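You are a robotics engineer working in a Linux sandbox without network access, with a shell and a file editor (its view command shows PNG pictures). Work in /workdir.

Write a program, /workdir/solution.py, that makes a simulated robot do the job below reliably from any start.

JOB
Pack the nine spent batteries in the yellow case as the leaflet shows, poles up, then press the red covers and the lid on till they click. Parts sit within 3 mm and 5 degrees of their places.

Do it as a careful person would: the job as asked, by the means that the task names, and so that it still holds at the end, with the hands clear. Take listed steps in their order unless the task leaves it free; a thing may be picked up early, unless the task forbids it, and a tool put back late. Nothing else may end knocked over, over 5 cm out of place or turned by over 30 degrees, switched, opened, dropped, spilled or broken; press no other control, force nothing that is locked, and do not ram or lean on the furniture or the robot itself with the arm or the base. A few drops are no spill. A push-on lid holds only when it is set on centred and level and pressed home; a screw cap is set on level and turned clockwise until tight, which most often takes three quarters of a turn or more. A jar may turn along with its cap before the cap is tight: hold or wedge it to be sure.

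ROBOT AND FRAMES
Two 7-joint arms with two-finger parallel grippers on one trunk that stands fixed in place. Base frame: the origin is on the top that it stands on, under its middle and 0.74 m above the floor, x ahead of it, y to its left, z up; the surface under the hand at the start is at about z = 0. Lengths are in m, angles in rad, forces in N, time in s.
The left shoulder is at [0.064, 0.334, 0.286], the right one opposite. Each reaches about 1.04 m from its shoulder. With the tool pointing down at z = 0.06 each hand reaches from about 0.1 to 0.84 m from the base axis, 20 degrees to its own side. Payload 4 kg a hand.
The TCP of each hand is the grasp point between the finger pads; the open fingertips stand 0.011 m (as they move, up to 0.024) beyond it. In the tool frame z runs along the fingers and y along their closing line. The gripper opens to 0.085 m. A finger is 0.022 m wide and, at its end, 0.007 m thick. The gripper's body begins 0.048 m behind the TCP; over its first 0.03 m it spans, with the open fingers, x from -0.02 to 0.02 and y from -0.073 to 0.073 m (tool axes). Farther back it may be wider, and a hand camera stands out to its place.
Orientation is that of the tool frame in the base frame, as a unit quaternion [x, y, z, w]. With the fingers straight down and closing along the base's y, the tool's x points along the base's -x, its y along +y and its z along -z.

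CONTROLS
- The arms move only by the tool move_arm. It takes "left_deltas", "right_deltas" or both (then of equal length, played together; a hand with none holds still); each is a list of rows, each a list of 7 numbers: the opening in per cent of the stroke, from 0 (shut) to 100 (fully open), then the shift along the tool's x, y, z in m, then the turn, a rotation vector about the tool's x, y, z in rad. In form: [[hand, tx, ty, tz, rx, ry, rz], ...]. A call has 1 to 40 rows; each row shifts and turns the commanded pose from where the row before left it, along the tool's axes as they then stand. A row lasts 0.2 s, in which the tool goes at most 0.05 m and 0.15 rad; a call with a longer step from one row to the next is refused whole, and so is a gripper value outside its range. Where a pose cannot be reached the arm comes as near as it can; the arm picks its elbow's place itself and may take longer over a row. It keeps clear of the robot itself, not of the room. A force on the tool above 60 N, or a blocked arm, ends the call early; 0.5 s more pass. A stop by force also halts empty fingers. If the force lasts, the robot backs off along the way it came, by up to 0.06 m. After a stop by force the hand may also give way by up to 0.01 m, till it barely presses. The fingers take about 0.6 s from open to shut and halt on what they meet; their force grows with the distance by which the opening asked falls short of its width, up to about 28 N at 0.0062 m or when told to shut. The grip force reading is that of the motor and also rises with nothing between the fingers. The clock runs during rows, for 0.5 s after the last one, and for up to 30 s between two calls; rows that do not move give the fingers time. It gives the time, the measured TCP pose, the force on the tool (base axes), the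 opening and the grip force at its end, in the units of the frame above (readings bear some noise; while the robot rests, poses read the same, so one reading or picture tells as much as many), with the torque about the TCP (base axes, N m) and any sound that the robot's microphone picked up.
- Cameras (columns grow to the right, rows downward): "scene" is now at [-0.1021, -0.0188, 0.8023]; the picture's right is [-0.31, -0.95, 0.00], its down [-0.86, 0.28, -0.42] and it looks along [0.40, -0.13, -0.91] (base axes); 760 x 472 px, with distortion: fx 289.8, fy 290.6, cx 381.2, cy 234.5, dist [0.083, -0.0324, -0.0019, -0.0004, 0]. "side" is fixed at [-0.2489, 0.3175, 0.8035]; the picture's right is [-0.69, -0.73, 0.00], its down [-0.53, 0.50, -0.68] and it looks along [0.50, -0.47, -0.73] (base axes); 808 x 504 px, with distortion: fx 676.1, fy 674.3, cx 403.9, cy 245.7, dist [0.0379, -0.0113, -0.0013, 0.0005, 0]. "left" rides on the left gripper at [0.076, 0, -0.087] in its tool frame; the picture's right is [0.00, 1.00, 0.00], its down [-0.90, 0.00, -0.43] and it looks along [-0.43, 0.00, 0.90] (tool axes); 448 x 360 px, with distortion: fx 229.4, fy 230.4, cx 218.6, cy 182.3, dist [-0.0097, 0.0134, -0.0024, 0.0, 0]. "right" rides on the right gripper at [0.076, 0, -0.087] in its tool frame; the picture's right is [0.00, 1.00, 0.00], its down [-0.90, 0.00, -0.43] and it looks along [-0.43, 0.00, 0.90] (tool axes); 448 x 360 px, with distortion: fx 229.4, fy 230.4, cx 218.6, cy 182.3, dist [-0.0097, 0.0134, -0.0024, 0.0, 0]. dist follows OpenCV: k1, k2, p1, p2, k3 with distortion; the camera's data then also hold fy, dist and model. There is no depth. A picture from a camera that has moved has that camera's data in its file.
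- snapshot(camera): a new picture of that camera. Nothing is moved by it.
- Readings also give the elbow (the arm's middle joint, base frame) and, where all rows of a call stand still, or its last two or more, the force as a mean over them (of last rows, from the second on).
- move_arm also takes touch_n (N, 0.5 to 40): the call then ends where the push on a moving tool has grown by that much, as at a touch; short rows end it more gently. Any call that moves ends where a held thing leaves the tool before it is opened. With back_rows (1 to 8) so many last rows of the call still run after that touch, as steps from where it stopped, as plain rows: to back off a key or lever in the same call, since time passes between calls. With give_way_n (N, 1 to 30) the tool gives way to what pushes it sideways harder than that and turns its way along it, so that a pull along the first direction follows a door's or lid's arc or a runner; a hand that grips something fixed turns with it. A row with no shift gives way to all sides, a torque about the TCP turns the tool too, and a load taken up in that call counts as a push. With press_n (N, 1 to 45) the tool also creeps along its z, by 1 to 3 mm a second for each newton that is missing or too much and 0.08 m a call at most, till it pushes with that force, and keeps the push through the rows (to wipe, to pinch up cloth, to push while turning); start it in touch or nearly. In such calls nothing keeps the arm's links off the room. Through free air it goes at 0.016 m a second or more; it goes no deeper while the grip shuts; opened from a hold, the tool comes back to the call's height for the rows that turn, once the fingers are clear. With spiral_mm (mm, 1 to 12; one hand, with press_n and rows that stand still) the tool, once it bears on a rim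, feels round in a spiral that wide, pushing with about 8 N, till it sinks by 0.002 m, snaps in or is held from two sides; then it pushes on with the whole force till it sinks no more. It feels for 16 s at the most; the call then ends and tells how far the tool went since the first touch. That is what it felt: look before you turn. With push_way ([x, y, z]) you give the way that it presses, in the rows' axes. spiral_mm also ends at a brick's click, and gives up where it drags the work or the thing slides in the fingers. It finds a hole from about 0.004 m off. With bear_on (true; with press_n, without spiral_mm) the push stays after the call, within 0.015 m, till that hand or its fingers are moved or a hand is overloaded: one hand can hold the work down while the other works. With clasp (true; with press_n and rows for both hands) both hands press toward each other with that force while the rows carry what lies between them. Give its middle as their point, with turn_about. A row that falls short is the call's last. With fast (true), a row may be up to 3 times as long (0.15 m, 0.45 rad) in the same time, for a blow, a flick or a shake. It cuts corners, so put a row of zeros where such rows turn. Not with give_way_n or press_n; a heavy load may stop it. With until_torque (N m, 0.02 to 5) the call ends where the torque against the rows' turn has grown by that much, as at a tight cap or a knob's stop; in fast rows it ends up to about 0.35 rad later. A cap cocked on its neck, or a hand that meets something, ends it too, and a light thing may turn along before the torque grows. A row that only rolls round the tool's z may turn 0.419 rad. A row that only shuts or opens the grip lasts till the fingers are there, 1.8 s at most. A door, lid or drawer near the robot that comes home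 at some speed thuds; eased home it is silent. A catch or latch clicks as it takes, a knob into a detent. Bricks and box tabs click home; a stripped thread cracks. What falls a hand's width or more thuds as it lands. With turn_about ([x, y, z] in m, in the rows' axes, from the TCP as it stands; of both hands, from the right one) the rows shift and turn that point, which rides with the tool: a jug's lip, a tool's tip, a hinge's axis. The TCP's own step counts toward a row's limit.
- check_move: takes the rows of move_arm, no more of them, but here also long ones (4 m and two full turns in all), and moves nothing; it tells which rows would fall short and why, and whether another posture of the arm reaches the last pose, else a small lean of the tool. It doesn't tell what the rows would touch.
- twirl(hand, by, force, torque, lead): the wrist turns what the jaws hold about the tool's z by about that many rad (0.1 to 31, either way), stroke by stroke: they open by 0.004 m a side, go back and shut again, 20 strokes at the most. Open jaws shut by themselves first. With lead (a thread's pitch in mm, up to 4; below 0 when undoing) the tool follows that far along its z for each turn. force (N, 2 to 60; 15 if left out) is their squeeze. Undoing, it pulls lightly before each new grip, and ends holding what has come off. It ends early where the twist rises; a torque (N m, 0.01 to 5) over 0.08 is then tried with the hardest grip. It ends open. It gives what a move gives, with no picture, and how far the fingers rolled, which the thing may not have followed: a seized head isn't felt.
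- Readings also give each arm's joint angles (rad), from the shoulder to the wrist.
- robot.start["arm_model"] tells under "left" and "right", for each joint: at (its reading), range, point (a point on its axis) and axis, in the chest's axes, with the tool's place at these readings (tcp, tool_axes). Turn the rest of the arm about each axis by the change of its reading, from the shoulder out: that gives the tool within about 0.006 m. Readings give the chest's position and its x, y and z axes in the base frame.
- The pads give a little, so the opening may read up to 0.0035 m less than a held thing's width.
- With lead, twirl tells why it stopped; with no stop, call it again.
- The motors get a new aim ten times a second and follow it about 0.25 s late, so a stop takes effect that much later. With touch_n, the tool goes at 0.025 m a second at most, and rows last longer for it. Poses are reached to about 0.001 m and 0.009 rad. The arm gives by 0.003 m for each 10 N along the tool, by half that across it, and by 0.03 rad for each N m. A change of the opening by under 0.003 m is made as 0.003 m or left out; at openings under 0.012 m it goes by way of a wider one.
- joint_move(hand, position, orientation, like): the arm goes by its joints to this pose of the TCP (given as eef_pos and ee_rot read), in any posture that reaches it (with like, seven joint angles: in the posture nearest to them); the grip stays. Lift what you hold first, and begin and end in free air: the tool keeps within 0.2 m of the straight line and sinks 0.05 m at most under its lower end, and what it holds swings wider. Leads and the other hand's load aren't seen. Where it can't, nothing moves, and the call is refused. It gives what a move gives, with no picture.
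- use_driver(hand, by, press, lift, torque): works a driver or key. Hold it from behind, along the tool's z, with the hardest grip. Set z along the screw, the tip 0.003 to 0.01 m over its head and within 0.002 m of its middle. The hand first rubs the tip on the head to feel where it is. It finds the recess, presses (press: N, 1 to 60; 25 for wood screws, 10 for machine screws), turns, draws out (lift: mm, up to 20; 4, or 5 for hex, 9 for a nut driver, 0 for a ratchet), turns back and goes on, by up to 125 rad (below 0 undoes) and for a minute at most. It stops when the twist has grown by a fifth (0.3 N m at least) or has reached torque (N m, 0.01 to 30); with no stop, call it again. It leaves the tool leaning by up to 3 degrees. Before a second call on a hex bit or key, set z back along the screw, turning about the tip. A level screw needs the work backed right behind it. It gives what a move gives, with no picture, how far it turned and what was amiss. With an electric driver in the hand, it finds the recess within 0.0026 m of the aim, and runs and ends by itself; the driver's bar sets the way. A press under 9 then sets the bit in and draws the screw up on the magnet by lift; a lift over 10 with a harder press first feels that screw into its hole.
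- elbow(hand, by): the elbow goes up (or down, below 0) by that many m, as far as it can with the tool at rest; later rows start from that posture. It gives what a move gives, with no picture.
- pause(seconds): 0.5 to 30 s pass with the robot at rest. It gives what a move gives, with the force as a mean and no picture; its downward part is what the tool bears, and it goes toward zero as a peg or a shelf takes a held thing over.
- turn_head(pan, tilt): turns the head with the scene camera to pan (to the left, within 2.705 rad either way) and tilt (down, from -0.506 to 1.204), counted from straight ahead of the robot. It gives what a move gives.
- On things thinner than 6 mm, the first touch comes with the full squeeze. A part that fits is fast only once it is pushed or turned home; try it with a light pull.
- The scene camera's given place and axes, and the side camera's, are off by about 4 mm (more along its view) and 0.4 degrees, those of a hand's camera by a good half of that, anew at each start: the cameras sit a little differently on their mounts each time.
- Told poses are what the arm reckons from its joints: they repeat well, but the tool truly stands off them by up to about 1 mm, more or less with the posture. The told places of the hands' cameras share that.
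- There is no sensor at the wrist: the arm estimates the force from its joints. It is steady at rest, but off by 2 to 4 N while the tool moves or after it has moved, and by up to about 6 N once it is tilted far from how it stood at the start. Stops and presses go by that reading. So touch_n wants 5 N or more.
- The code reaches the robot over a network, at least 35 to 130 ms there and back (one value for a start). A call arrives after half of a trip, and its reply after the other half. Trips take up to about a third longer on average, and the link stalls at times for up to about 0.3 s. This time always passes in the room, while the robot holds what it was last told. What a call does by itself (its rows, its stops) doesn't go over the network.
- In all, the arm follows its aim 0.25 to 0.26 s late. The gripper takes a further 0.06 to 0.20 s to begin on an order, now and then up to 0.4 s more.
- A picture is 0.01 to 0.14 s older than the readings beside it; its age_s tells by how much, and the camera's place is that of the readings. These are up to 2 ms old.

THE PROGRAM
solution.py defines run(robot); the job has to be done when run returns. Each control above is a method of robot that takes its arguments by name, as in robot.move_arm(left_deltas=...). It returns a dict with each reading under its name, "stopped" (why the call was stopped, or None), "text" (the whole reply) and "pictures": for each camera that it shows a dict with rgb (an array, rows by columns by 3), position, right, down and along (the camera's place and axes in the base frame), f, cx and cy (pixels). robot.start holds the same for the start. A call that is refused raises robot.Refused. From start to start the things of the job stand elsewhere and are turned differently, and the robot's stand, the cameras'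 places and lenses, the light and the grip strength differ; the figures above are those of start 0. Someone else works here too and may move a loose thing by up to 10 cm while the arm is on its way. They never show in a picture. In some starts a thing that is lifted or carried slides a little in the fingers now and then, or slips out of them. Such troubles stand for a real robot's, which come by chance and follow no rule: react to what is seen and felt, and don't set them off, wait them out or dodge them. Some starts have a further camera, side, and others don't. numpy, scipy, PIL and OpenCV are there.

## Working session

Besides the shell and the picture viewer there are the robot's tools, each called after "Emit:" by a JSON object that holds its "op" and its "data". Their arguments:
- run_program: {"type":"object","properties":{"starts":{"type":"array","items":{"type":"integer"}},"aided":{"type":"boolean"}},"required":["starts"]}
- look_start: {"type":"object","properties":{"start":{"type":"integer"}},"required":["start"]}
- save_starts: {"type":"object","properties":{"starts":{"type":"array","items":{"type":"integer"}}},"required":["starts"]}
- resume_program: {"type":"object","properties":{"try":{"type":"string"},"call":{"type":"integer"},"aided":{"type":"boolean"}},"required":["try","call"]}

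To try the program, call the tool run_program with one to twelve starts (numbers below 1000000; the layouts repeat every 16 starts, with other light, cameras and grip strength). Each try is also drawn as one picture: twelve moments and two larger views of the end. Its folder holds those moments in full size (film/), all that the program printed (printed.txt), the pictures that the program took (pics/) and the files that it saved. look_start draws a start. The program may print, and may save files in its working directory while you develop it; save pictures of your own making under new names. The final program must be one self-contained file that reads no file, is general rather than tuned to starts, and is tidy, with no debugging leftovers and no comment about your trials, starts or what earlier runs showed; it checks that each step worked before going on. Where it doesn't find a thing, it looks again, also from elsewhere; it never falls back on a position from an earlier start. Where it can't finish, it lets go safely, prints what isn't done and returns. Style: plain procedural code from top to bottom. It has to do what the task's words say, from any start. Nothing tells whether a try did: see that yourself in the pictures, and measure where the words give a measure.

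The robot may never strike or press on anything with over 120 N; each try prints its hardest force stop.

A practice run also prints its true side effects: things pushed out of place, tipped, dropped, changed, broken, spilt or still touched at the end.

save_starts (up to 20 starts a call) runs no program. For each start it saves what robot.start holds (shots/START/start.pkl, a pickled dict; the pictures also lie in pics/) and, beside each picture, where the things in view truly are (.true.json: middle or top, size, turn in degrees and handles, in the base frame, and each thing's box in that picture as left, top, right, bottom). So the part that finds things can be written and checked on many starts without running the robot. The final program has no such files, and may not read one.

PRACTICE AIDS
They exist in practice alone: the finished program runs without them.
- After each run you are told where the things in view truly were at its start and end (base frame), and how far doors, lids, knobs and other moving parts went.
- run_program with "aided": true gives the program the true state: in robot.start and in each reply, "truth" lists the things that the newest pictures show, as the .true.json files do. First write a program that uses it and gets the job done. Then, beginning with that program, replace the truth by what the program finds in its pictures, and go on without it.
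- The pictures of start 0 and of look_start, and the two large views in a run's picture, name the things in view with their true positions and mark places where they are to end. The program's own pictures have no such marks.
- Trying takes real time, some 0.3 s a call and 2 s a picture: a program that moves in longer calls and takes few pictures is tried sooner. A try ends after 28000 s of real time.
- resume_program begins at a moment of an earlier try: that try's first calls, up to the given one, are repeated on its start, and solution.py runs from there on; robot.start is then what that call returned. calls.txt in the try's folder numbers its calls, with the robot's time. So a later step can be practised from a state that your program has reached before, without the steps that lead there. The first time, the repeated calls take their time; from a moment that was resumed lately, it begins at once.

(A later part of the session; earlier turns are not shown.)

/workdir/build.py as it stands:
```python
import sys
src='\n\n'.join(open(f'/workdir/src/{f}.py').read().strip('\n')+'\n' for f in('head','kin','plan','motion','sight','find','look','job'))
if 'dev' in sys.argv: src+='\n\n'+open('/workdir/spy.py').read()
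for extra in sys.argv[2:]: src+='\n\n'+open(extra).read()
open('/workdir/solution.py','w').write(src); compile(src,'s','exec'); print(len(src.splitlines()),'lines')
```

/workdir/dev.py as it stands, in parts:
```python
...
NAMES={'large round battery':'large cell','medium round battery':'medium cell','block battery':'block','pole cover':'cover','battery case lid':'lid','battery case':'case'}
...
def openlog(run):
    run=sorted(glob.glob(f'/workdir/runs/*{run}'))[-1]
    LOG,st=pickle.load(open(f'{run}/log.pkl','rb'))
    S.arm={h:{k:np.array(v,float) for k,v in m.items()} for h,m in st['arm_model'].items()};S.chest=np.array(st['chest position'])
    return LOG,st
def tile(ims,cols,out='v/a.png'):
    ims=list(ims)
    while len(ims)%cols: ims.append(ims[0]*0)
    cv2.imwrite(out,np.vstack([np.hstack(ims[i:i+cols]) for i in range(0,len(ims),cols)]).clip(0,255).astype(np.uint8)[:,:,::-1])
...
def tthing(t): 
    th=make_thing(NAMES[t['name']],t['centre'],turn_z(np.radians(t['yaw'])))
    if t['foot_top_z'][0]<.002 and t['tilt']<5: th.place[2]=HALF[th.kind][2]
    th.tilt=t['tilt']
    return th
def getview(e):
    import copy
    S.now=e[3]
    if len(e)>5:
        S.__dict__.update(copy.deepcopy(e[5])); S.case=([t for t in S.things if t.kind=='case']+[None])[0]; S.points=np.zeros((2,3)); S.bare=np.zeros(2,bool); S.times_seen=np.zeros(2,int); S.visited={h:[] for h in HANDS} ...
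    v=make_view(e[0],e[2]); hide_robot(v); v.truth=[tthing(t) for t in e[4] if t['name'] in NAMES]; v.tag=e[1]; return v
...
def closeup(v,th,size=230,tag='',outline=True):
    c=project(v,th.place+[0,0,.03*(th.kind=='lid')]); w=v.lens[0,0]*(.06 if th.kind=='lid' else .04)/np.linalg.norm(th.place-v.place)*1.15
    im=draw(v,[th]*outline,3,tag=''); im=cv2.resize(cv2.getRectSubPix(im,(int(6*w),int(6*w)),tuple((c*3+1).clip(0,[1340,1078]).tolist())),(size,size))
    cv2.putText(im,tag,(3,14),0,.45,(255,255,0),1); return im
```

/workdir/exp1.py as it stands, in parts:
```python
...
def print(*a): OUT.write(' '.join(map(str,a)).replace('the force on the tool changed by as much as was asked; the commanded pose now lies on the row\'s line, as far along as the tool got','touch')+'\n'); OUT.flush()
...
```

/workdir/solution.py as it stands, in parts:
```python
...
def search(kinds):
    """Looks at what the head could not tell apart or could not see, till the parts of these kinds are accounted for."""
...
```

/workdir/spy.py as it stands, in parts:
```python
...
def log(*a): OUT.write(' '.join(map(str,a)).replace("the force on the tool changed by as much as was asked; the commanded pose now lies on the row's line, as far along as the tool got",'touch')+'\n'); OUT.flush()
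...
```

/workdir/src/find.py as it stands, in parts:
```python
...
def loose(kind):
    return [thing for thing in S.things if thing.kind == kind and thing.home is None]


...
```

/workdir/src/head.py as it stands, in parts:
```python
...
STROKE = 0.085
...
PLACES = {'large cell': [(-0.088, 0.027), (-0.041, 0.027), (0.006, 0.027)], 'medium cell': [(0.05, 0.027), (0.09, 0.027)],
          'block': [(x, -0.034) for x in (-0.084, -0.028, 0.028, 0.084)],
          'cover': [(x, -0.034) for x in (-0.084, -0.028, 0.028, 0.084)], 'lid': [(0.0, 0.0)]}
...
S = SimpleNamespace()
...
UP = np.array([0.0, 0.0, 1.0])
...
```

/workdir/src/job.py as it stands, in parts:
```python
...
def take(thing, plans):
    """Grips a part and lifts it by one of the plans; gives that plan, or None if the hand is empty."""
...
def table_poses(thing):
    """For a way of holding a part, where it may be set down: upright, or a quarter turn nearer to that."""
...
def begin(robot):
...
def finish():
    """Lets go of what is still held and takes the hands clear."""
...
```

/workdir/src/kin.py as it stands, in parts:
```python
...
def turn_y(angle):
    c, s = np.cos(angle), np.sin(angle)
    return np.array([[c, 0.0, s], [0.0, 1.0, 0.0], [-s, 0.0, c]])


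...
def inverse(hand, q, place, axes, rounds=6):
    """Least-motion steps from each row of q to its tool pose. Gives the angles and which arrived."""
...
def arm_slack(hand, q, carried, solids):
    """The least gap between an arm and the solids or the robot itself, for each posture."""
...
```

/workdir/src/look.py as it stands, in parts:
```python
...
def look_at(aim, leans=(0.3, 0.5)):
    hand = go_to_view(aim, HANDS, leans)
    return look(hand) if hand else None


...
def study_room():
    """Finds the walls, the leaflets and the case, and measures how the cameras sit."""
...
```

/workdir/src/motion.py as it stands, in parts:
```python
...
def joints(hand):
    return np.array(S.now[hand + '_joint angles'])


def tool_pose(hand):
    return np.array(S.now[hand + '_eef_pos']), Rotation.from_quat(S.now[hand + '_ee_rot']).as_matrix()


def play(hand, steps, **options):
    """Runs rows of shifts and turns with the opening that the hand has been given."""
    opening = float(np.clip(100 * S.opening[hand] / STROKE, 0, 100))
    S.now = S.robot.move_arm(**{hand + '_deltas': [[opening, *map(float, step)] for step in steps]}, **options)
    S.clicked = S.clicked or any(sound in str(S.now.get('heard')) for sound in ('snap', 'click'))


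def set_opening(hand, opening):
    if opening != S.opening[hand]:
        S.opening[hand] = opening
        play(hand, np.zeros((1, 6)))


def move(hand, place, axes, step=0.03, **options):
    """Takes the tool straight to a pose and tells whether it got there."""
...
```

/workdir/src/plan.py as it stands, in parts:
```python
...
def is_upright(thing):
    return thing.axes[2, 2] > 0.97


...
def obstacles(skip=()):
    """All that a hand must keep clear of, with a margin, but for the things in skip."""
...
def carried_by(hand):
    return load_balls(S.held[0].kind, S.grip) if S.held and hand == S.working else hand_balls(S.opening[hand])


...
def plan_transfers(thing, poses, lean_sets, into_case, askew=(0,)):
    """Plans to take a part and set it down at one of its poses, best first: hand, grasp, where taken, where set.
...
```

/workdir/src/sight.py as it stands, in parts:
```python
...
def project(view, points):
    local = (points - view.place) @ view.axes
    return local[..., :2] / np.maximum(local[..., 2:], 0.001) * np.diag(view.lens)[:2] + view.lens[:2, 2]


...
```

```bash
cd /workdir && cat src/job.py dev.py show.py
```

```text
# ---------------------------------------------------------------- taking and setting down

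def tool_at(pose, way):
    """Where the tool is when a part that is held in this way has this pose."""
    return pose[0] + pose[1] @ way.place, pose[1] @ way.axes


def reach_start(thing, plans):
    """Takes an open hand to the start of the best plan that can be carried through, and gives that plan or None."""
    tried = []
    for plan in plans:
        if len(tried) < 6 and not any(np.abs(plan.take.q - take).max() + np.abs(plan.put.q - put).max() < 0.5 for take, put in tried):
            tried.append((plan.take.q, plan.put.q))
            solids = obstacles([thing]) + [headroom()]
            if find_path(plan.hand, plan.take.q, plan.put.q, load_balls(thing.kind, plan.way), solids) and work_with(plan.hand):
                set_opening(plan.hand, plan.way.width + PICK_SPARE[thing.kind])
                if travel(plan.hand, plan.take.q):
                    return plan
    return None


def close_in(thing, plan):
    """Lowers the open hand round a part, looking on the way; tells whether the part is then between the fingers."""
    hand, out = plan.hand, plan.take.out
    way = SimpleNamespace(place=thing.axes.T @ (plan.take.place - thing.place), axes=thing.axes.T @ plan.take.axes)
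    views = []
    for share in (1, 0.45, 0):
        place, axes = tool_at((thing.place, thing.axes), way)
        if not (move(hand, place + share * out, axes) if share == 1 else move(hand, place + share * out, axes, 0.01, touch_n=8)):
            break
        views.append(look(hand))
        if thing.kind == 'lid':
            check_case(views[-1])
        if not any(known is thing for known in S.things) or (thing.doubted and share > 0):
            return False
        if share == 0:
            return True
        place, axes = tool_at((thing.place, thing.axes), way)
        way_down = place + np.linspace(0, share, 5)[:, None] * out
        slack = tool_slack(way_down, np.tile(axes, (5, 1, 1)), hand_balls(S.opening[hand]), obstacles([thing])[1:] + trunk_solids())
        if np.linalg.norm(place - plan.take.place) > 0.012 or np.abs(axes - plan.take.axes).max() > 0.15 or slack.min() < -0.002:
            return False
        if share < 1 and not any(thing.view is view for view in views):
            break
    thing.failures += 1
    thing.tried.append(plan.take.q)
    return False


def holding(hand):
    return abs(S.now[hand + '_width'] - S.grip.width) < 0.0035


def take(thing, plans):
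    """Grips a part and lifts it by one of the plans; gives that plan, or None if the hand is empty."""
    plan = reach_start(thing, plans)
    if plan is None:
        thing.failures += 1
        return None
    hand, opening = plan.hand, S.opening[plan.hand]
    if close_in(thing, plan):
        set_opening(hand, 0.0)
        place, axes = tool_pose(hand)
        offset = (place - thing.place) @ axes * [1, 0, 1]
        S.grip = SimpleNamespace(place=plan.way.axes @ offset, axes=plan.way.axes, width=plan.way.width)
        if holding(hand):
            forget(thing)
            S.held, thing.origin = [thing], (thing.place, thing.axes)
            shift(hand, plan.take.out)
            return plan if still_held(hand) else None
        set_opening(hand, opening)
        thing.doubted, thing.failures = True, thing.failures + 1
    place, axes = tool_pose(hand)
    move(hand, place + plan.take.out * max(0, 1 - (place[2] - plan.take.place[2]) / plan.take.out[2]), axes)
    return None


def still_held(hand):
    """Whether the part is still in the fingers; if it has dropped, the place below is searched."""
    if holding(hand):
        return True
    kind, (place, axes) = S.held[0].kind, tool_pose(hand)
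    S.held, S.upset = [], True
    shift(hand, UP * max(0, 0.15 - place[2]))
    set_opening(hand, STROKE)
    for _ in range(3):
        if missing(kind) > 0:
            look_at(place * [1, 1, 0] + 0.02 * UP)
    return False


def let_go(hand, out, home=None):
    """Opens the fingers a little and draws them back."""
    thing, (place, axes) = S.held[0], tool_pose(hand)
    thing.axes = axes @ S.grip.axes.T
    thing.place, thing.home = place - thing.axes @ S.grip.place, home
    thing.axes = levelled(thing.axes)
    thing.place[2] = half_height(thing.kind, thing.axes) if home is None else in_case(thing.kind, home)[2]
    set_opening(hand, S.grip.width + RELEASE_SPARE)
    S.held, S.things = [], S.things + [thing]
    shift(hand, out * 0.4, 0.01)
    shift(hand, out * 0.6)
    return look(hand)


def levelled(axes):
    """The nearest turn in which a part rests flat."""
    upward = axes[:, np.abs(axes[2]).argmax()]
    return Rotation.from_rotvec(np.cross(upward * np.sign(upward[2]), UP)).as_matrix() @ axes


def carry(hand, poses, upward, first=None):
    """Carries the held part to above one of its poses and gives that station, or None."""
    options = [first] if first else []
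    for attempt in range(4):
        if attempt == len(options):
            options += stations(hand, S.held[0], [S.grip], poses, upward, obstacles(), RELEASE_SPARE)[:12:4]
        if attempt >= len(options) or not holding(hand):
            return None
        if travel(hand, options[attempt].q):
            play(hand, np.zeros((1, 6)))
            return options[attempt]
    return None


def set_down(hand, poses, first=None):
    """Sets the held part down on the table."""
    station = carry(hand, poses, False, first)
    if not still_held(hand):
        return
    if station is None:
        raise Unfinished(f'there is no room to set a {S.held[0].kind} down')
    place, axes = tool_at(station.pose, S.grip)
    move(hand, place + 0.012 * station.out / station.out[2], axes, 0.02, touch_n=8)
    move(hand, place - 0.004 * UP, axes, 0.004, touch_n=5)
    if still_held(hand):
        S.held[0].distance = 1.0
        let_go(hand, station.out)


def free_spots(thing):
    """A few bare places of the table near the case with room for a hand round them."""
    points = S.points[S.bare & (cKDTree(np.vstack([S.points[~S.bare], UP])).query(S.points)[0] > 0.04)]
    by_things = np.min([gaps(points, solid) for known in S.things if known is not thing for solid in solids_of(known)], 0)
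    by_room = np.min([gaps(points + 0.1 * UP, solid) for solid in S.room + trunk_solids()], 0)
    scores = np.minimum(by_things, 0.06) / 0.06 + np.minimum(by_room, 0.13) / 0.13 - np.linalg.norm(points - (thing.place + S.middle) / 2, axis=1)
    scores[(by_things < 0.035) | (np.linalg.norm(points - thing.place * [1, 1, 0], axis=1) < 0.06 * is_upright(thing))] = -9
    spots = []
    while len(spots) < 6 and len(points) and scores.max() > -9:
        spots.append(points[scores.argmax()])
        scores[np.linalg.norm(points - spots[-1], axis=1) < 0.06] = -9
    return spots


def table_poses(thing):
    """For a way of holding a part, where it may be set down: upright, or a quarter turn nearer to that."""
    spots, axes = free_spots(thing), levelled(thing.axes)

    def poses(way):
        turns = [axes]
        if not is_upright(thing):
            turns = [Rotation.from_rotvec(angle * axes @ way.axes[:, 1]).as_matrix() @ axes for angle in (-np.pi / 2, np.pi / 2)]
            turns = [levelled(turned) for turned in turns if turned[2, 2] > axes[2, 2] + 0.5]
        return [(spot + half_height(thing.kind, turned) * UP, turn_z(yaw) @ turned)
                for turned in turns for spot in spots for yaw in np.arange(6) * np.pi / 3]
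    return poses


def put_back(hand):
    """Sets the held part down again, where it came from or else on a free spot."""
    thing = S.held[0]
    thing.failures += 1
    others = table_poses(thing) if thing.kind != 'lid' else lambda way: []
    set_down(hand, lambda way: [thing.origin] + others(way))


def relay(thing):
    """Moves a part to where it can be taken from above, righting it on the way."""
    upright = is_upright(thing)
    poses = table_poses(thing)
    plans = plan_transfers(thing, poses, [[0, -15, 15], [-30, 30, -42, 42, -52, 52]] if upright else [[-45, 45, -39, 39, -51, 51]], False)
    plans = plans or plan_transfers(thing, poses, [[0, -15, 15, -30, 30, -45, 45] if upright else [-45, 45]], False, (-0.33, 0.33))
    plan = take(thing, plans)
    if plan:
        set_down(plan.hand, poses, plan.put)


# ---------------------------------------------------------------- packing

def sink(hand, kind, place, axes):
    """Lowers the held part into its place, feeling for the way in if it bears on the rim; tells whether it went in."""
    depth = MOUTH[kind] - SEAT[kind]
    move(hand, place + (depth + 0.005) * UP, axes, 0.02, touch_n=8)
    if S.now['stopped']:
        return False
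    move(hand, place - 0.004 * UP, axes, 0.005, touch_n=6)
    if holding(hand) and tool_pose(hand)[0][2] - place[2] > 0.004:
        play(hand, np.zeros((2, 6)), press_n=10, spiral_mm=4, push_way=(axes.T @ -UP).tolist())
        if holding(hand) and not S.clicked:
            move(hand, np.r_[tool_pose(hand)[0][:2], place[2] - 0.004], axes, 0.005, touch_n=8)
    miss = tool_pose(hand)[0] - place
    return S.clicked or (miss[2] < 0.45 * depth and np.hypot(*miss[:2]) < 0.008)


def press_home(thing):
    """Presses a cover or the lid with the shut fingertips till it clicks."""
    ways = [SimpleNamespace(place=HALF[thing.kind] * UP - (tip_reach(0) - 0.002) * axes[:, 2], axes=axes, width=0.0)
            for yaw in np.arange(4) * np.pi / 2 for lean in (0, -0.2, 0.2) for axes in [tool_axes(yaw, lean)]]
    solids = obstacles([thing] + [part for part in S.things if part.kind == 'block' and part.home == thing.home])
    options = [(station.cost + (hand != S.working), hand, station) for hand in HANDS
               for station in stations(hand, thing, ways, lambda way: [(thing.place, thing.axes)], True, solids, 0)]
    for _, hand, station in sorted(options, key=lambda option: option[0])[:12:4]:
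        if not S.clicked and work_with(hand):
            set_opening(hand, 0.0)
            if travel(hand, station.q):
                move(hand, station.place + 0.012 * UP, station.axes, touch_n=8)
                move(hand, station.place - 0.018 * UP, station.axes, 0.003, touch_n=PRESS[thing.kind] + 12)
                move(hand, station.place + station.out, station.axes)


def insert(plan, slot):
    """Puts the held part into its place in the case; tells whether it is home."""
    hand, thing, station = plan.hand, S.held[0], plan.put
    kind = thing.kind
    for _ in range(4):
        station = carry(hand, home_poses(kind, slot), True, station)
        if station is None or not holding(hand):
            break
        turn = S.case.axes.T @ station.pose[1]
        if not check_case(look(hand)) and kind != 'lid':
            station = None
            if find_case_again():
                continue
            break
        S.clicked = False
        if sink(hand, kind, *tool_at((in_case(kind, slot), S.case.axes @ turn), S.grip)) and holding(hand):
            if kind in PRESS and not S.clicked:
                shift(hand, -0.015 * UP, 0.003, touch_n=PRESS[kind])
            let_go(hand, station.out, slot)
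            thing.place, thing.axes = in_case(kind, slot), S.case.axes @ turn
            if kind in PRESS and not S.clicked:
                press_home(thing)
                if not S.clicked:
                    raise Unfinished(f'a {kind} does not click')
            return True
        shift(hand, UP * (station.place[2] + station.out[2] - tool_pose(hand)[0][2]))
        station = None
    if still_held(hand):
        put_back(hand)
        find_case_again()
    return False


def pack(kind, slot):
    """Fills one place of the case."""
    for _ in range(14):
        parts, choices = parts_to_take(kind), []
        for thing in [part for part in parts if is_upright(part)]:
            plans = plan_transfers(thing, home_poses(kind, slot), [[0], [-12, 12], [-24, 24]], True)
            if plans:
                choices.append((plans[0].cost + 2 * thing.failures, thing, plans))
                if choices[-1][0] < 2.5:
                    break
        if not choices:
            relay(parts[0])
            continue
        _, thing, plans = min(choices, key=lambda choice: choice[0])
        plan = take(thing, plans)
        if plan and insert(plan, slot):
            return
    raise Unfinished(f'a {kind} cannot be put in its place')


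def begin(robot):
    S.robot, S.now = robot, robot.start
    S.arm = {hand: {name: np.array(value, float) for name, value in model.items()} for hand, model in S.now['arm_model'].items()}
    S.chest = np.array(S.now['chest position'])
    S.models = {kind: make_model(kind) for kind in HALF}
    S.mount = {camera: np.zeros(6) for camera in (*HANDS, 'scene')}
    S.opening = {hand: STROKE for hand in HANDS}
    S.resting = {hand: joints(hand) for hand in HANDS}
    S.visited = {hand: [] for hand in HANDS}
    S.things, S.held, S.room, S.leaflets, S.looks = [], [], [], [], []
    S.case, S.middle, S.working, S.upset, S.clicked = None, None, 'left', False, False
    S.eye = {}
    for hand in HANDS:
        view, (place, axes) = take_view(hand), tool_pose(hand)
        S.eye[hand] = axes.T @ (view.place - place), axes.T @ view.axes


def finish():
    """Lets go of what is still held and takes the hands clear."""
    hand = S.working
    if S.held:
        try:
            put_back(hand)
        except Unfinished:
            shift(hand, -UP * tool_pose(hand)[0][2], 0.01, touch_n=6)
            let_go(hand, 0.1 * UP)
    for hand in HANDS:
        park(hand)


def run(robot):
    begin(robot)
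    try:
        study_room()
        search(PLACES)
        for kind in PLACES:
            for slot in range(len(PLACES[kind])):
                pack(kind, slot)
    except (Unfinished, robot.Refused) as trouble:
        undone = {kind: len(PLACES[kind]) - sum(thing.kind == kind and thing.home is not None for thing in S.things) for kind in PLACES}
        print(f'Not done: {trouble}. Still to be put in:', ', '.join(f'{count} {kind}' for kind, count in undone.items() if count) or 'nothing')
    finish()
import pickle,json,glob,sys,time
for f in ('head','kin','plan','motion','sight','find','look','job'): exec(compile(open(f'/workdir/src/{f}.py').read(),f,'exec'))
np.set_printoptions(precision=3,suppress=True,linewidth=200)
NAMES={'large round battery':'large cell','medium round battery':'medium cell','block battery':'block','pole cover':'cover','battery case lid':'lid','battery case':'case'}
S.mount={c:np.zeros(6) for c in('left','right','scene')}
def openlog(run):
    run=sorted(glob.glob(f'/workdir/runs/*{run}'))[-1]
    LOG,st=pickle.load(open(f'{run}/log.pkl','rb'))
    S.arm={h:{k:np.array(v,float) for k,v in m.items()} for h,m in st['arm_model'].items()};S.chest=np.array(st['chest position'])
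    return LOG,st
def tile(ims,cols,out='v/a.png'):
    ims=list(ims)
    while len(ims)%cols: ims.append(ims[0]*0)
    cv2.imwrite(out,np.vstack([np.hstack(ims[i:i+cols]) for i in range(0,len(ims),cols)]).clip(0,255).astype(np.uint8)[:,:,::-1])
PAL={'wood':(120,80,30),'red':(255,0,0),'yellow':(255,255,0),'blue':(0,0,255),'green':(0,255,0),'silver':(120,120,120),'white':(135,135,135),'slate':(0,60,90),'spot':(255,0,255)}
def classes(v): return sum(v.colour[k][...,None]*np.array(c) for k,c in PAL.items())
S.models={k:make_model(k) for k in HALF}; S.leaflets=[]
def tthing(t): 
    th=make_thing(NAMES[t['name']],t['centre'],turn_z(np.radians(t['yaw'])))
    if t['foot_top_z'][0]<.002 and t['tilt']<5: th.place[2]=HALF[th.kind][2]
    th.tilt=t['tilt']
    return th
def getview(e):
    import copy
    S.now=e[3]
    if len(e)>5:
        S.__dict__.update(copy.deepcopy(e[5])); S.case=([t for t in S.things if t.kind=='case']+[None])[0]; S.points=np.zeros((2,3)); S.bare=np.zeros(2,bool); S.times_seen=np.zeros(2,int); S.visited={h:[] for h in HANDS}; S.resting={h:PARKED for h in HANDS}; S.opening={h:S.now[h+'_width'] for h in HANDS}; S.working=e[0]; S.looks=[]
    v=make_view(e[0],e[2]); hide_robot(v); v.truth=[tthing(t) for t in e[4] if t['name'] in NAMES]; v.tag=e[1]; return v
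def draw(v,things,sc=2,crop=None,mask=True,tag=None):
    im=cv2.resize((255*(v.rgb.clip(0,255)/255)**.8*(1-.3*v.hidden[...,None]*mask)).astype(np.uint8),None,fx=sc,fy=sc,interpolation=cv2.INTER_CUBIC)
    for th in things:
        points, tangents, normals, beyond, colours = S.models[th.kind].edges
        eyes = unit((v.place - th.place) @ th.axes - points); u=((eyes * normals).sum(1) > 0) & ((eyes * beyond).sum(1) <= 0)
        for p in project(v,points[u]@th.axes.T+th.place): 
            if abs(p).max()<2000: cv2.circle(im,tuple(np.round(((p+.5)*sc-.5)*8).astype(int).tolist()),4,(0,255,255),-1,cv2.LINE_AA,3)
    if crop: im=im[int(crop[1]*sc):int(crop[3]*sc),int(crop[0]*sc):int(crop[2]*sc)].copy()
    cv2.putText(im,v.tag if tag is None else tag,(3,14),0,.5,(255,255,0),1)
    return im
def closeup(v,th,size=230,tag='',outline=True):
    c=project(v,th.place+[0,0,.03*(th.kind=='lid')]); w=v.lens[0,0]*(.06 if th.kind=='lid' else .04)/np.linalg.norm(th.place-v.place)*1.15
    im=draw(v,[th]*outline,3,tag=''); im=cv2.resize(cv2.getRectSubPix(im,(int(6*w),int(6*w)),tuple((c*3+1).clip(0,[1340,1078]).tolist())),(size,size))
    cv2.putText(im,tag,(3,14),0,.45,(255,255,0),1); return im
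# show.py run cols scale pic pic ... (suffix c = classes)
exec(open('dev.py').read())
LOG,st=openlog(sys.argv[1]); sc=float(sys.argv[3]); ims=[]
for a in sys.argv[4:]:
    v=getview(LOG[int(a.rstrip('cr'))]); im=draw(v,[] if a.endswith('r') else S.things,sc,tag=a+' '+v.tag)
    if a.endswith('c'): im=classes(v).clip(0,255)
    ims.append(cv2.resize(im.astype(np.uint8),(int(448*sc),int(360*sc))))
tile(ims,int(sys.argv[2]))
```

```bash
cd /workdir && python3 build.py
```

```text
1536 lines
```

Emit:
{"op": "run_program", "data": {"starts": [17]}}

```text
start 17: the program ran to its end; ended at 545 s after 351 calls; force stops 0; side effects: none; picture: runs/015_start17/film.png
truly, at the start (base frame, m): battery case middle [0.302, -0.48, 0.017], turned -89.0 degrees; large round battery middle [0.311, -0.312, 0.031], turned -25.0 degrees; large round battery middle [0.337, -0.223, 0.031], turned 87.0 degrees; large round battery middle [0.23, -0.284, 0.031], turned -169.0 degrees; medium round battery middle [0.466, -0.288, 0.025], turned 166.0 degrees; medium round battery middle [0.114, -0.409, 0.025], turned -115.0 degrees; block battery middle [0.397, -0.728, 0.024], turned -118.0 degrees; block battery middle [0.101, -0.562, 0.024], turned -6.0 degrees; block battery middle [0.331, -0.695, 0.024], turned -3.0 degrees; block battery middle [0.448, -0.676, 0.024], turned -100.0 degrees; pole cover middle [0.431, -0.624, 0.007], turned 128.0 degrees; pole cover middle [0.148, -0.659, 0.007], turned 35.0 degrees; pole cover middle [0.513, -0.755, 0.007], turned 166.0 degrees; pole cover middle [0.252, -0.669, 0.007], turned -64.0 degrees; battery case lid middle [0.443, -0.455, 0.043], turned -90.0 degrees; centring cone middle [0.428, 0.02, 0.027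], turned -90.0 degrees
truly, at the end (base frame, m): battery case middle [0.302, -0.48, 0.017], turned -89.0 degrees; large round battery middle [0.328, -0.392, 0.039], turned -54.0 degrees; large round battery middle [0.328, -0.439, 0.039], turned 72.0 degrees; large round battery middle [0.328, -0.486, 0.039], turned 87.0 degrees; medium round battery middle [0.329, -0.53, 0.033], turned 106.0 degrees; medium round battery middle [0.329, -0.569, 0.033], turned -129.0 degrees; block battery middle [0.268, -0.452, 0.032], turned -89.0 degrees; block battery middle [0.269, -0.564, 0.032], turned -89.0 degrees; block battery middle [0.268, -0.508, 0.032], turned 91.0 degrees; block battery middle [0.266, -0.396, 0.032], turned 91.0 degrees; pole cover middle [0.268, -0.508, 0.053], turned 91.0 degrees; pole cover middle [0.268, -0.452, 0.053], turned 91.0 degrees; pole cover middle [0.269, -0.564, 0.053], turned 91.0 degrees; pole cover middle [0.266, -0.396, 0.053], turned 91.0 degrees; battery case lid middle [0.302, -0.48, 0.059], turned -89.0 degrees
```

View /workdir/runs/015_start17/film.png

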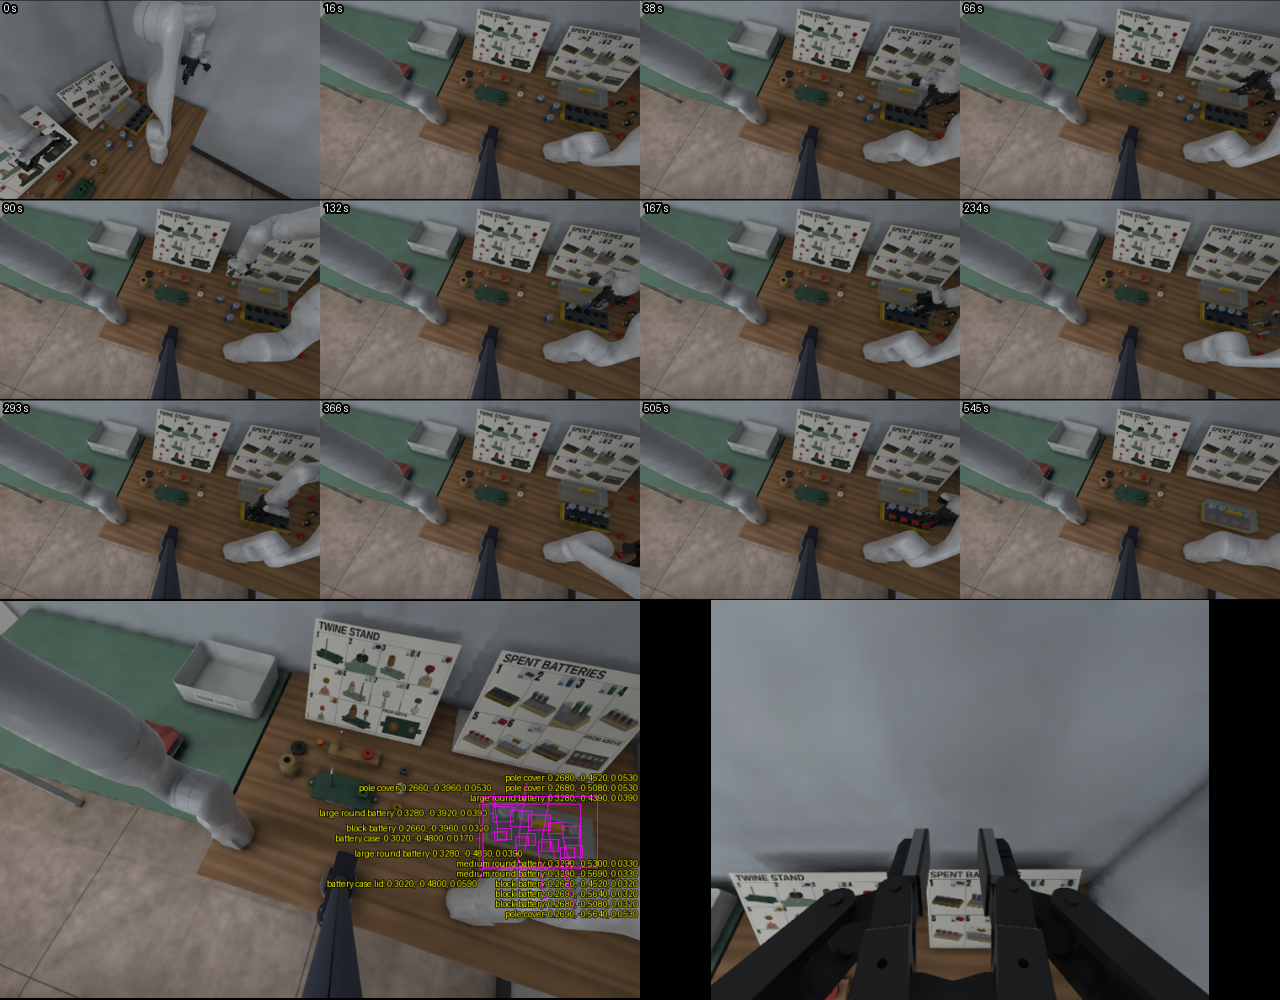

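```bash
cd /workdir && cp solution.py safe_v1.py && grep -H "left the tool" runs/*/out.txt | cut -c1-200 | sed 's/  */ /g'; echo; grep -h " held " runs/01[234]*/out.txt | python3 -c "
import sys,re,numpy as np
R=[]
for l in sys.stdin:
    m=re.search(r'held err\[(.*?)\] tilt([\d.]+)',l)
    if m: R.append([*map(float,m.group(1).split()),float(m.group(2))])
R=np.array(R); print(len(R)); print(np.percentile(R,[0,1,5,50,95,99,100],axis=0).round(1))
"; grep -H " held " runs/01[234]*/out.txt | awk -F'tilt' '{split($2,a," "); if (a[1]+0>2.0) print}' | sed 's/  */ /g' | cut -c1-170 | head -20; grep -n -B12 -A8 "CASE True \[.*" runs/014_start13/out.txt | sed 's/  */ /g' | cut -c1-150 | head -60
```

```text
runs/011_start3/out.txt:183 226.9 move_arm l [0.2333, -0.3783, 0.1493] F [1.2, -0.6, -0.9] w 0.0 19.7 stopped in row 5 (left hand): the held thing left the tool; the commanded pose is now the measured
runs/011_start5/out.txt:332 407.5 move_arm r [0.3855, -0.1081, 0.1749] F [-1.1, 2.4, -0.1] w 0.0 29.7 stopped in row 4 (right hand): the held thing left the tool; the commanded pose is now the measure
runs/014_start0/out.txt: # 138 move_arm r [324.3 177.1 149.2] F [-0.6, -1.4, 1.0] w 0.0 stopped in row 5 (right hand): the held thing left the tool; the commanded pose is now the measured one 
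runs/014_start0/out.txt: # 172 move_arm r [393.2 73.6 140.8] F [-0.1, -2.4, 1.0] w 0.0 stopped in row 4 (right hand): the held thing left the tool; the commanded pose is now the measured one 
runs/014_start12/out.txt: # 214 move_arm r [ 272.4 -536.6 150.9] F [-0.2, -1.3, 0.3] w 0.0 stopped in row 5 (right hand): the held thing left the tool; the commanded pose is now the measured one
runs/014_start3/out.txt: # 115 move_arm r [113.8 172. 149.4] F [2.1, 0.1, -0.6] w 0.0 stopped in row 5 (right hand): the held thing left the tool; the commanded pose is now the measured one 
runs/014_start3/out.txt: # 195 move_arm r [ 405.5 -328.4 136.4] F [1.1, -0.1, -0.7] w 0.0 stopped in row 4 (right hand): the held thing left the tool; the commanded pose is now the measured one 

163
[[-1.6 -2.5 -2.9  0. ]
 [-1.5 -1.5 -2.5  0. ]
 [-0.9 -1.  -0.5  0. ]
 [-0.1  0.   0.   0. ]
 [ 1.   1.3  0.6  1. ]
 [ 2.   1.6  0.7 36. ]
 [ 2.2  2.1  0.8 36. ]]
runs/014_start3/out.txt: pic74 held err[ 0.2 -0.5 -0.4] tilt36 yaw-0 case err[-0.9 -0.9 0.5] tilt0 yaw0
runs/014_start3/out.txt: pic76 held err[-0.5 -0.6 0.1] tilt36 yaw-0 case err[-0.8 -0.5 0.5] tilt0 yaw0
runs/014_start3/out.txt: pic78 held err[ 0.7 -0.1 0. ] tilt18 yaw-1 case err[-0.9 -0.4 0.5] tilt0 yaw0
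runs/014_start3/out.txt: pic80 held err[-0.7 0.1 -0.5] tilt36 yaw-0 case err[-0.7 -0.5 0.5] tilt0 yaw0
73- insert plan(right lean 0 cost 2.1) 0 # 153 cpu 11
74- pic47 held err[-0.3 -0.4 -0.1] tilt0 case err[ 1.4 -0.6 0.5] tilt0 yaw0
75- sink right medium cell [ 0.3 -0.197 0.061] # 156 cpu 11
76- # 158 move_arm r [ 300.2 -197.4 84.5] F [0.1, -0.8, -0.7] w 0.0255 stopped in row 3 (right hand): touch 
77- # 159 move_arm SPIRAL r [ 299.2 -202.6 61.1] F [-0.8, 0.5, 6.3] w 0.0255 
78- # 160 move_arm r [ 299.3 -202.4 61.1] F [-1.8, -0.9, -1.5] w 0.0255 stopped in row 2 (right hand): touch 
79-pack medium cell 1 # 164 cpu 11
80- parts_to_take medium cell # 164 cpu 11
81- take medium cell[ 172. -160. 25.]up1 [552] # 164 cpu 12
82- close_in medium cell[ 172. -160. 25.]up1 plan(left lean 0 cost 2.2) # 169 cpu 12
83- insert plan(left lean 0 cost 2.2) 1 # 177 cpu 12
84- pic52 held err[ 0.3 -0.6 -0.1] tilt0 case err[ 0. -5. 0.5] tilt0 yaw-1
85: CASE True [-0.49 -4.731 0. ]
86- sink left medium cell [ 0.298 -0.243 0.061] # 181 cpu 12
87- # 183 move_arm l [ 298.5 -243.6 60.8] F [-0.2, -0.3, 2.4] w 0.0255 stopped in row 8 (left hand): touch 
88-pack block 0 # 187 cpu 12
89- parts_to_take block # 187 cpu 12
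90- take block[ 457. -384. 24.]up1 [82] # 187 cpu 12
91- close_in block[ 457. -384. 24.]up1 plan(right lean 0 cost 2.4) # 191 cpu 12
92- insert plan(right lean 0 cost 2.4) 0 # 199 cpu 13
93- pic57 held err[ 0.1 -0.6 0.4] tilt0 yaw-1 case err[ 0.5 -0.3 0.5] tilt0 yaw0
```

```bash
cd /workdir && python3 -c "
exec(open('dev.py').read())
LOG,st=openlog('014_start12')
seen=set()
for e in LOG[::-1]:
    for t in e[4]:
        if t['tilt']>20 and t['name'] in NAMES and t['name'] not in seen: print(t); seen.add(t['name'])
print([t for t in LOG[20][4] if t['name']=='pole cover'][:1])
"
cat > drops.py <<'EOF'
def _run(robot):
    begin(robot); study_room(); search(PLACES)
    rng=np.random.default_rng(int(abs(S.case.place[0])*1e4))
    def truth_near(kind,p):
        c=[x for x in TRUTH[0] if NAMES.get(x['name'])==kind]
        return min(c,key=lambda x:np.linalg.norm(x['centre']-p)) if c else None
    for kind in ['cover','block','large cell','cover','medium cell','block','cover','cover','block']:
        for thing in [t for t in loose(kind) if is_upright(t) and not t.doubted and not t.failures]:
            plans=plan_transfers(thing,table_poses(thing),[[0],[-15,15]],False)
            plan=take(thing,plans[:50]) if plans else None
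            if not plan: continue
            h=plan.hand; p,a=tool_pose(h)
            tilts=[t for t in rng.uniform(0.3,1.0,6)*[-1,1,-1,1,-1,1] if arm_slack(h,inverse(h,joints(h),p+[0,0,.01],a@turn_y(t),12)[0],carried_by(h),obstacles())[0]>.01]+[0]
            move(h,p+[0,0,.01],a@turn_y(tilts[0])); set_opening(h,plan.way.width+.02); play(h,np.zeros((6,6))); move(h,p+[0,0,.02],a); set_opening(h,STROKE)
            S.held=[]; S.upset=True
            look_at(p*[1,1,0]+.02*UP); x=truth_near(kind,p*[1,1,0])
            log('DROPPED',kind,round(tilts[0],2),p,x and (x['centre'],x['tilt'],x['yaw']))
            for _ in range(3):
                if x: look_at(np.array(x['centre']))
            for t in loose(kind):
                if x and np.linalg.norm(t.place-x['centre'])<.03: t.failures=1
            break
    finish()
EOF
python3 build.py dev drops.py
```

```text
{'name': 'block battery', 'centre': [0.24, -0.52, 0.013], 'size': [0.026, 0.017, 0.048], 'yaw': 173.0, 'tilt': 90, 'foot_top_z': [0.0, 0.026]}
[{'name': 'pole cover', 'centre': [0.079, -0.505, 0.007], 'size': [0.031, 0.022, 0.013], 'yaw': 128.0, 'tilt': 0, 'foot_top_z': [0.0, 0.013]}]
1636 lines
```

Emit:
{"op": "run_program", "data": {"starts": [1,2,6,9], "aided": true}}

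```text
start 1: the program ran to its end; ended at 486 s after 307 calls; force stops 0; side effects: none; picture: runs/016_start1/film.png
truly, at the start (base frame, m): battery case middle [0.302, -0.479, 0.017], turned -89.0 degrees; large round battery middle [0.311, -0.312, 0.031], turned -25.0 degrees; large round battery middle [0.338, -0.223, 0.031], turned 87.0 degrees; large round battery middle [0.23, -0.284, 0.031], turned -169.0 degrees; medium round battery middle [0.466, -0.288, 0.025], turned 166.0 degrees; medium round battery middle [0.114, -0.409, 0.025], turned -115.0 degrees; block battery middle [0.398, -0.728, 0.024], turned -118.0 degrees; block battery middle [0.101, -0.562, 0.024], turned -6.0 degrees; block battery middle [0.331, -0.695, 0.024], turned -3.0 degrees; block battery middle [0.449, -0.676, 0.024], turned -100.0 degrees; pole cover middle [0.431, -0.624, 0.007], turned 128.0 degrees; pole cover middle [0.148, -0.659, 0.007], turned 35.0 degrees; pole cover middle [0.513, -0.755, 0.007], turned 166.0 degrees; pole cover middle [0.252, -0.669, 0.007], turned -64.0 degrees; battery case lid middle [0.443, -0.455, 0.043], turned -90.0 degrees; centring cone middle [0.428, 0.02, 0.027], turned -90.0 degrees
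truly, at the end (base frame, m): battery case middle [0.302, -0.479, 0.017], turned -89.0 degrees; large round battery middle [0.311, -0.312, 0.031], turned -25.0 degrees; large round battery middle [0.328, -0.217, 0.017], turned 62.0 degrees; large round battery middle [0.23, -0.284, 0.031], turned -169.0 degrees; medium round battery middle [0.458, -0.321, 0.025], turned 167.0 degrees; medium round battery middle [0.114, -0.409, 0.025], turned -115.0 degrees; block battery middle [0.427, -0.659, 0.013], turned 135.0 degrees; block battery middle [0.331, -0.695, 0.024], turned -3.0 degrees; block battery middle [0.451, -0.665, 0.013], turned 168.0 degrees; pole cover middle [0.372, -0.628, 0.007], turned -166.0 degrees; pole cover middle [0.175, -0.637, 0.007], turned -166.0 degrees; pole cover middle [0.494, -0.767, 0.007], turned 74.0 degrees; pole cover middle [0.318, -0.73, 0.007], turned 8.0 degrees; battery case lid middle [0.443, -0.455, 0.043], turned -90.0 degrees

start 2: the program ran to its end; ended at 471 s after 266 calls; force stops 0; side effects: none; picture: runs/016_start2/film.png
truly, at the start (base frame, m): battery case middle [0.3, -0.15, 0.017], turned -93.0 degrees; large round battery middle [0.213, 0.045, 0.031], turned -23.0 degrees; large round battery middle [0.367, 0.072, 0.031], turned 115.0 degrees; large round battery middle [0.215, 0.152, 0.031], turned -166.0 degrees; medium round battery middle [0.456, 0.126, 0.025], turned -40.0 degrees; medium round battery middle [0.297, 0.131, 0.025], turned 14.0 degrees; block battery middle [0.463, -0.403, 0.024], turned -82.0 degrees; block battery middle [0.098, -0.206, 0.024], turned -170.0 degrees; block battery middle [0.52, -0.481, 0.024], turned 147.0 degrees; block battery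 middle [0.252, -0.381, 0.024], turned -174.0 degrees; pole cover middle [0.334, -0.421, 0.007], turned -75.0 degrees; pole cover middle [0.188, -0.207, 0.007], turned -145.0 degrees; pole cover middle [0.436, -0.329, 0.007], turned 122.0 degrees; pole cover middle [0.146, -0.435, 0.007], turned 42.0 degrees; battery case lid middle [0.451, -0.159, 0.043], turned -91.0 degrees; battery leaflet middle [0.627, -0.155, 0.133], turned -90.0 degrees
truly, at the end (base frame, m): battery case middle [0.3, -0.15, 0.017], turned -93.0 degrees; large round battery middle [0.212, 0.016, 0.031], turned -25.0 degrees; large round battery middle [0.367, 0.072, 0.031], turned 115.0 degrees; large round battery middle [0.215, 0.152, 0.031], turned -166.0 degrees; medium round battery middle [0.401, 0.097, 0.013], turned -63.0 degrees; medium round battery middle [0.297, 0.131, 0.025], turned 14.0 degrees; block battery middle [0.532, -0.392, 0.009], turned -82.0 degrees; block battery middle [0.14, -0.094, 0.009], turned -176.0 degrees; block battery middle [0.52, -0.481, 0.024], turned 147.0 degrees; block battery middle [0.177, -0.362, 0.009], turned 90.0 degrees; pole cover middle [0.124, -0.497, 0.007], turned 81.0 degrees; pole cover middle [0.159, -0.165, 0.007], turned -96.0 degrees; pole cover middle [0.436, -0.329, 0.007], turned 122.0 degrees; pole cover middle [0.146, -0.435, 0.007], turned 42.0 degrees; battery case lid middle [0.451, -0.159, 0.043], turned -91.0 degrees

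start 6: the program ran to its end; ended at 600 s after 347 calls; force stops 0; side effects: none; picture: runs/016_start6/film.png
truly, at the start (base frame, m): battery case middle [0.242, -0.1, 0.017], turned -90.0 degrees; large round battery middle [0.05, -0.112, 0.031], turned -172.0 degrees; large round battery middle [0.478, 0.153, 0.031], turned 100.0 degrees; large round battery middle [0.392, 0.098, 0.031], turned 145.0 degrees; medium round battery middle [0.285, 0.131, 0.025], turned -2.0 degrees; medium round battery middle [0.059, 0.066, 0.025], turned -72.0 degrees; block battery middle [0.253, -0.262, 0.024], turned 14.0 degrees; block battery middle [0.303, -0.299, 0.024], turned 100.0 degrees; block battery middle [0.431, -0.421, 0.024], turned -84.0 degrees; block battery middle [0.147, -0.076, 0.024], turned 73.0 degrees; pole cover middle [0.225, -0.325, 0.007], turned 74.0 degrees; pole cover middle [-0.012, -0.237, 0.007], turned -15.0 degrees; pole cover middle [0.36, -0.289, 0.007], turned -135.0 degrees; pole cover middle [0.284, -0.416, 0.007], turned -27.0 degrees; battery case lid middle [0.396, -0.066, 0.043], turned -93.0 degrees; battery leaflet middle [0.577, -0.105, 0.133], turned -90.0 degrees
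truly, at the end (base frame, m): battery case middle [0.242, -0.1, 0.017], turned -90.0 degrees; large round battery middle [0.064, -0.121, 0.017], turned -120.0 degrees; large round battery middle [0.478, 0.153, 0.031], turned 100.0 degrees; large round battery middle [0.392, 0.098, 0.031], turned 145.0 degrees; medium round battery middle [0.285, 0.131, 0.025], turned -2.0 degrees; medium round battery middle [0.11, 0.128, 0.013], turned -47.0 degrees; block battery middle [0.245, -0.234, 0.023], turned 0.0 degrees; block battery middle [0.293, -0.246, 0.013], turned -165.0 degrees; block battery middle [0.431, -0.421, 0.024], turned -84.0 degrees; block battery middle [0.101, -0.206, 0.009], turned -97.0 degrees; pole cover middle [0.159, -0.377, 0.011], turned -180.0 degrees; pole cover middle [-0.012, -0.237, 0.007], turned -15.0 degrees; pole cover middle [0.333, -0.355, 0.007], turned 118.0 degrees; pole cover middle [0.347, -0.438, 0.007], turned -66.0 degrees; battery case lid middle [0.396, -0.066, 0.043], turned -93.0 degrees

start 9: the program ran to its end; ended at 361 s after 209 calls; force stops 0; side effects: none; picture: runs/016_start9/film.png
truly, at the start (base frame, m): battery case middle [0.301, -0.104, 0.017], turned -89.0 degrees; large round battery middle [0.325, 0.106, 0.031], turned 118.0 degrees; large round battery middle [0.218, -0.278, 0.031], turned 62.0 degrees; large round battery middle [0.12, 0.011, 0.031], turned 80.0 degrees; medium round battery middle [0.188, -0.188, 0.025], turned -152.0 degrees; medium round battery middle [0.439, 0.115, 0.025], turned 150.0 degrees; block battery middle [0.358, -0.283, 0.024], turned 5.0 degrees; block battery middle [0.458, -0.405, 0.024], turned -165.0 degrees; block battery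 middle [0.256, -0.359, 0.024], turned -49.0 degrees; block battery middle [0.364, -0.362, 0.024], turned 45.0 degrees; pole cover middle [0.535, -0.377, 0.007], turned -33.0 degrees; pole cover middle [0.15, -0.341, 0.007], turned -58.0 degrees; pole cover middle [0.204, -0.396, 0.007], turned 91.0 degrees; pole cover middle [0.471, -0.293, 0.007], turned 22.0 degrees; battery case lid middle [0.443, -0.105, 0.043], turned -90.0 degrees; battery leaflet middle [0.627, -0.105, 0.133], turned -90.0 degrees
truly, at the end (base frame, m): battery case middle [0.301, -0.104, 0.017], turned -89.0 degrees; large round battery middle [0.325, 0.106, 0.031], turned 118.0 degrees; large round battery middle [0.188, -0.269, 0.031], turned 65.0 degrees; large round battery middle [0.12, 0.011, 0.031], turned 80.0 degrees; medium round battery middle [0.185, -0.13, 0.025], turned -161.0 degrees; medium round battery middle [0.439, 0.115, 0.025], turned 150.0 degrees; block battery middle [0.356, -0.258, 0.009], turned 5.0 degrees; block battery middle [0.458, -0.405, 0.024], turned -165.0 degrees; block battery middle [0.26, -0.353, 0.009], turned -49.0 degrees; block battery middle [0.364, -0.362, 0.024], turned 45.0 degrees; pole cover middle [0.535, -0.377, 0.007], turned -32.0 degrees; pole cover middle [0.15, -0.341, 0.007], turned -58.0 degrees; pole cover middle [0.204, -0.396, 0.007], turned 91.0 degrees; pole cover middle [0.53, -0.406, 0.007], turned 56.0 degrees; battery case lid middle [0.443, -0.105, 0.043], turned -90.0 degrees; battery leaflet middle [0.627, -0.105, 0.133], turned -90.0 degrees
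```

```bash
cd /workdir && grep -H DROPPED runs/016*/out.txt | sed 's/runs.016_//; s/  */ /g' | cut -c1-140; cat > t10.py <<'EOF'
exec(open('dev.py').read())
ims=[]
for run in ('016_start1','016_start2','016_start6','016_start9'):
    LOG,st=openlog(run); seen={}
    for i,e in enumerate(LOG):
        if e[0]=='scene' or 'look_at' not in e[1]: continue
        for t in e[4]:
            if NAMES.get(t['name'])==sys.argv[1] and (t['tilt']>20)==(sys.argv[2]=='t'):
                v=getview(e); th=tthing(t); p=project(v,th.place); key=tuple(np.round(th.place[:2],2))
                if np.linalg.norm(th.place-v.place)<.34 and 60<p[0]<390 and 40<p[1]<200 and seen.get(key,0)<int(sys.argv[3]):
                    seen[key]=seen.get(key,0)+1; ims.append(closeup(v,th,160,f"{run[-1]}:{i} t{t['tilt']}",False))
print(len(ims)); tile(ims[:32],8)
EOF
python3 t10.py cover t 3; cp v/a.png v/b.png; python3 t10.py cover u 1; python3 -c "
import cv2,numpy as np
cv2.imwrite('v/a.png',np.vstack([cv2.imread('v/b.png'),cv2.imread('v/a.png')[:320]]))"
```

```text
start1/out.txt:DROPPED cover 0.71 [ 0.252 -0.668 0.121] ([0.318, -0.73, 0.007], 180, 8.0)
start1/out.txt:DROPPED block 0.35 [ 0.102 -0.562 0.147] ([0.1, -0.579, 0.009], 90, -7.0)
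start1/out.txt:DROPPED large cell -0.78 [ 0.338 -0.223 0.149] ([0.328, -0.217, 0.017], 90, 62.0)
start1/out.txt:DROPPED cover -0.3 [ 0.148 -0.659 0.122] ([0.175, -0.637, 0.007], 180, -166.0)
start1/out.txt:DROPPED medium cell -0.93 [ 0.467 -0.288 0.147] ([0.458, -0.321, 0.025], 0, 167.0)
start1/out.txt:DROPPED block -0.57 [ 0.448 -0.676 0.149] ([0.448, -0.666, 0.013], 90, 83.0)
start1/out.txt:DROPPED cover 0.5 [ 0.432 -0.623 0.122] ([0.372, -0.628, 0.007], 180, -166.0)
start1/out.txt:DROPPED cover -0.7 [ 0.52 -0.728 0.123] ([0.494, -0.767, 0.007], 180, 74.0)
start1/out.txt:DROPPED block -0.95 [ 0.398 -0.729 0.149] ([0.427, -0.659, 0.013], 90, 135.0)
start2/out.txt:DROPPED cover -0.69 [ 0.188 -0.207 0.122] ([0.159, -0.165, 0.007], 180, -96.0)
start2/out.txt:DROPPED block -0.75 [ 0.249 -0.352 0.15 ] ([0.177, -0.362, 0.009], 90, 90.0)
start2/out.txt:DROPPED large cell -0.51 [0.213 0.046 0.149] ([0.212, 0.016, 0.031], 0, -25.0)
start2/out.txt:DROPPED cover 0.46 [ 0.335 -0.421 0.121] ([0.436, -0.329, 0.007], 0, 122.0)
start2/out.txt:DROPPED medium cell -0.83 [0.457 0.126 0.147] ([0.401, 0.097, 0.013], 90, -63.0)
start2/out.txt:DROPPED block -0.9 [ 0.125 -0.199 0.151] ([0.14, -0.094, 0.009], 90, -176.0)
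start2/out.txt:DROPPED block -0.67 [ 0.463 -0.403 0.148] ([0.532, -0.392, 0.009], 90, -82.0)
start6/out.txt:DROPPED cover -0.93 [ 0.225 -0.325 0.121] ([0.159, -0.377, 0.011], 90, -180.0)
start6/out.txt:DROPPED block -0.38 [ 0.252 -0.262 0.147] ([0.245, -0.234, 0.023], 40, 0.0)
start6/out.txt:DROPPED large cell 0.7 [ 0.049 -0.112 0.149] ([0.064, -0.121, 0.017], 90, -120.0)
start6/out.txt:DROPPED cover -0.46 [ 0.359 -0.289 0.122] ([0.333, -0.355, 0.007], 0, 118.0)
start6/out.txt:DROPPED medium cell 0.32 [0.074 0.092 0.15 ] ([0.11, 0.128, 0.013], 90, -47.0)
start6/out.txt:DROPPED block -0.71 [ 0.147 -0.077 0.147] ([0.101, -0.206, 0.009], 90, -97.0)
start6/out.txt:DROPPED cover -0.76 [ 0.297 -0.391 0.123] ([0.333, -0.355, 0.007], 0, 118.0)
start6/out.txt:DROPPED block -0.32 [ 0.302 -0.298 0.148] ([0.293, -0.246, 0.013], 90, -165.0)
start9/out.txt:DROPPED cover 0.58 [ 0.47 -0.293 0.121] ([0.535, -0.377, 0.007], 0, -32.0)
start9/out.txt:DROPPED block -0.54 [ 0.357 -0.283 0.147] ([0.356, -0.258, 0.009], 90, 5.0)
start9/out.txt:DROPPED large cell -0.7 [ 0.22 -0.278 0.149] ([0.188, -0.269, 0.031], 0, 65.0)
start9/out.txt:DROPPED block -0.38 [ 0.278 -0.34 0.149] ([0.26, -0.353, 0.009], 90, -49.0)
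24
16
```

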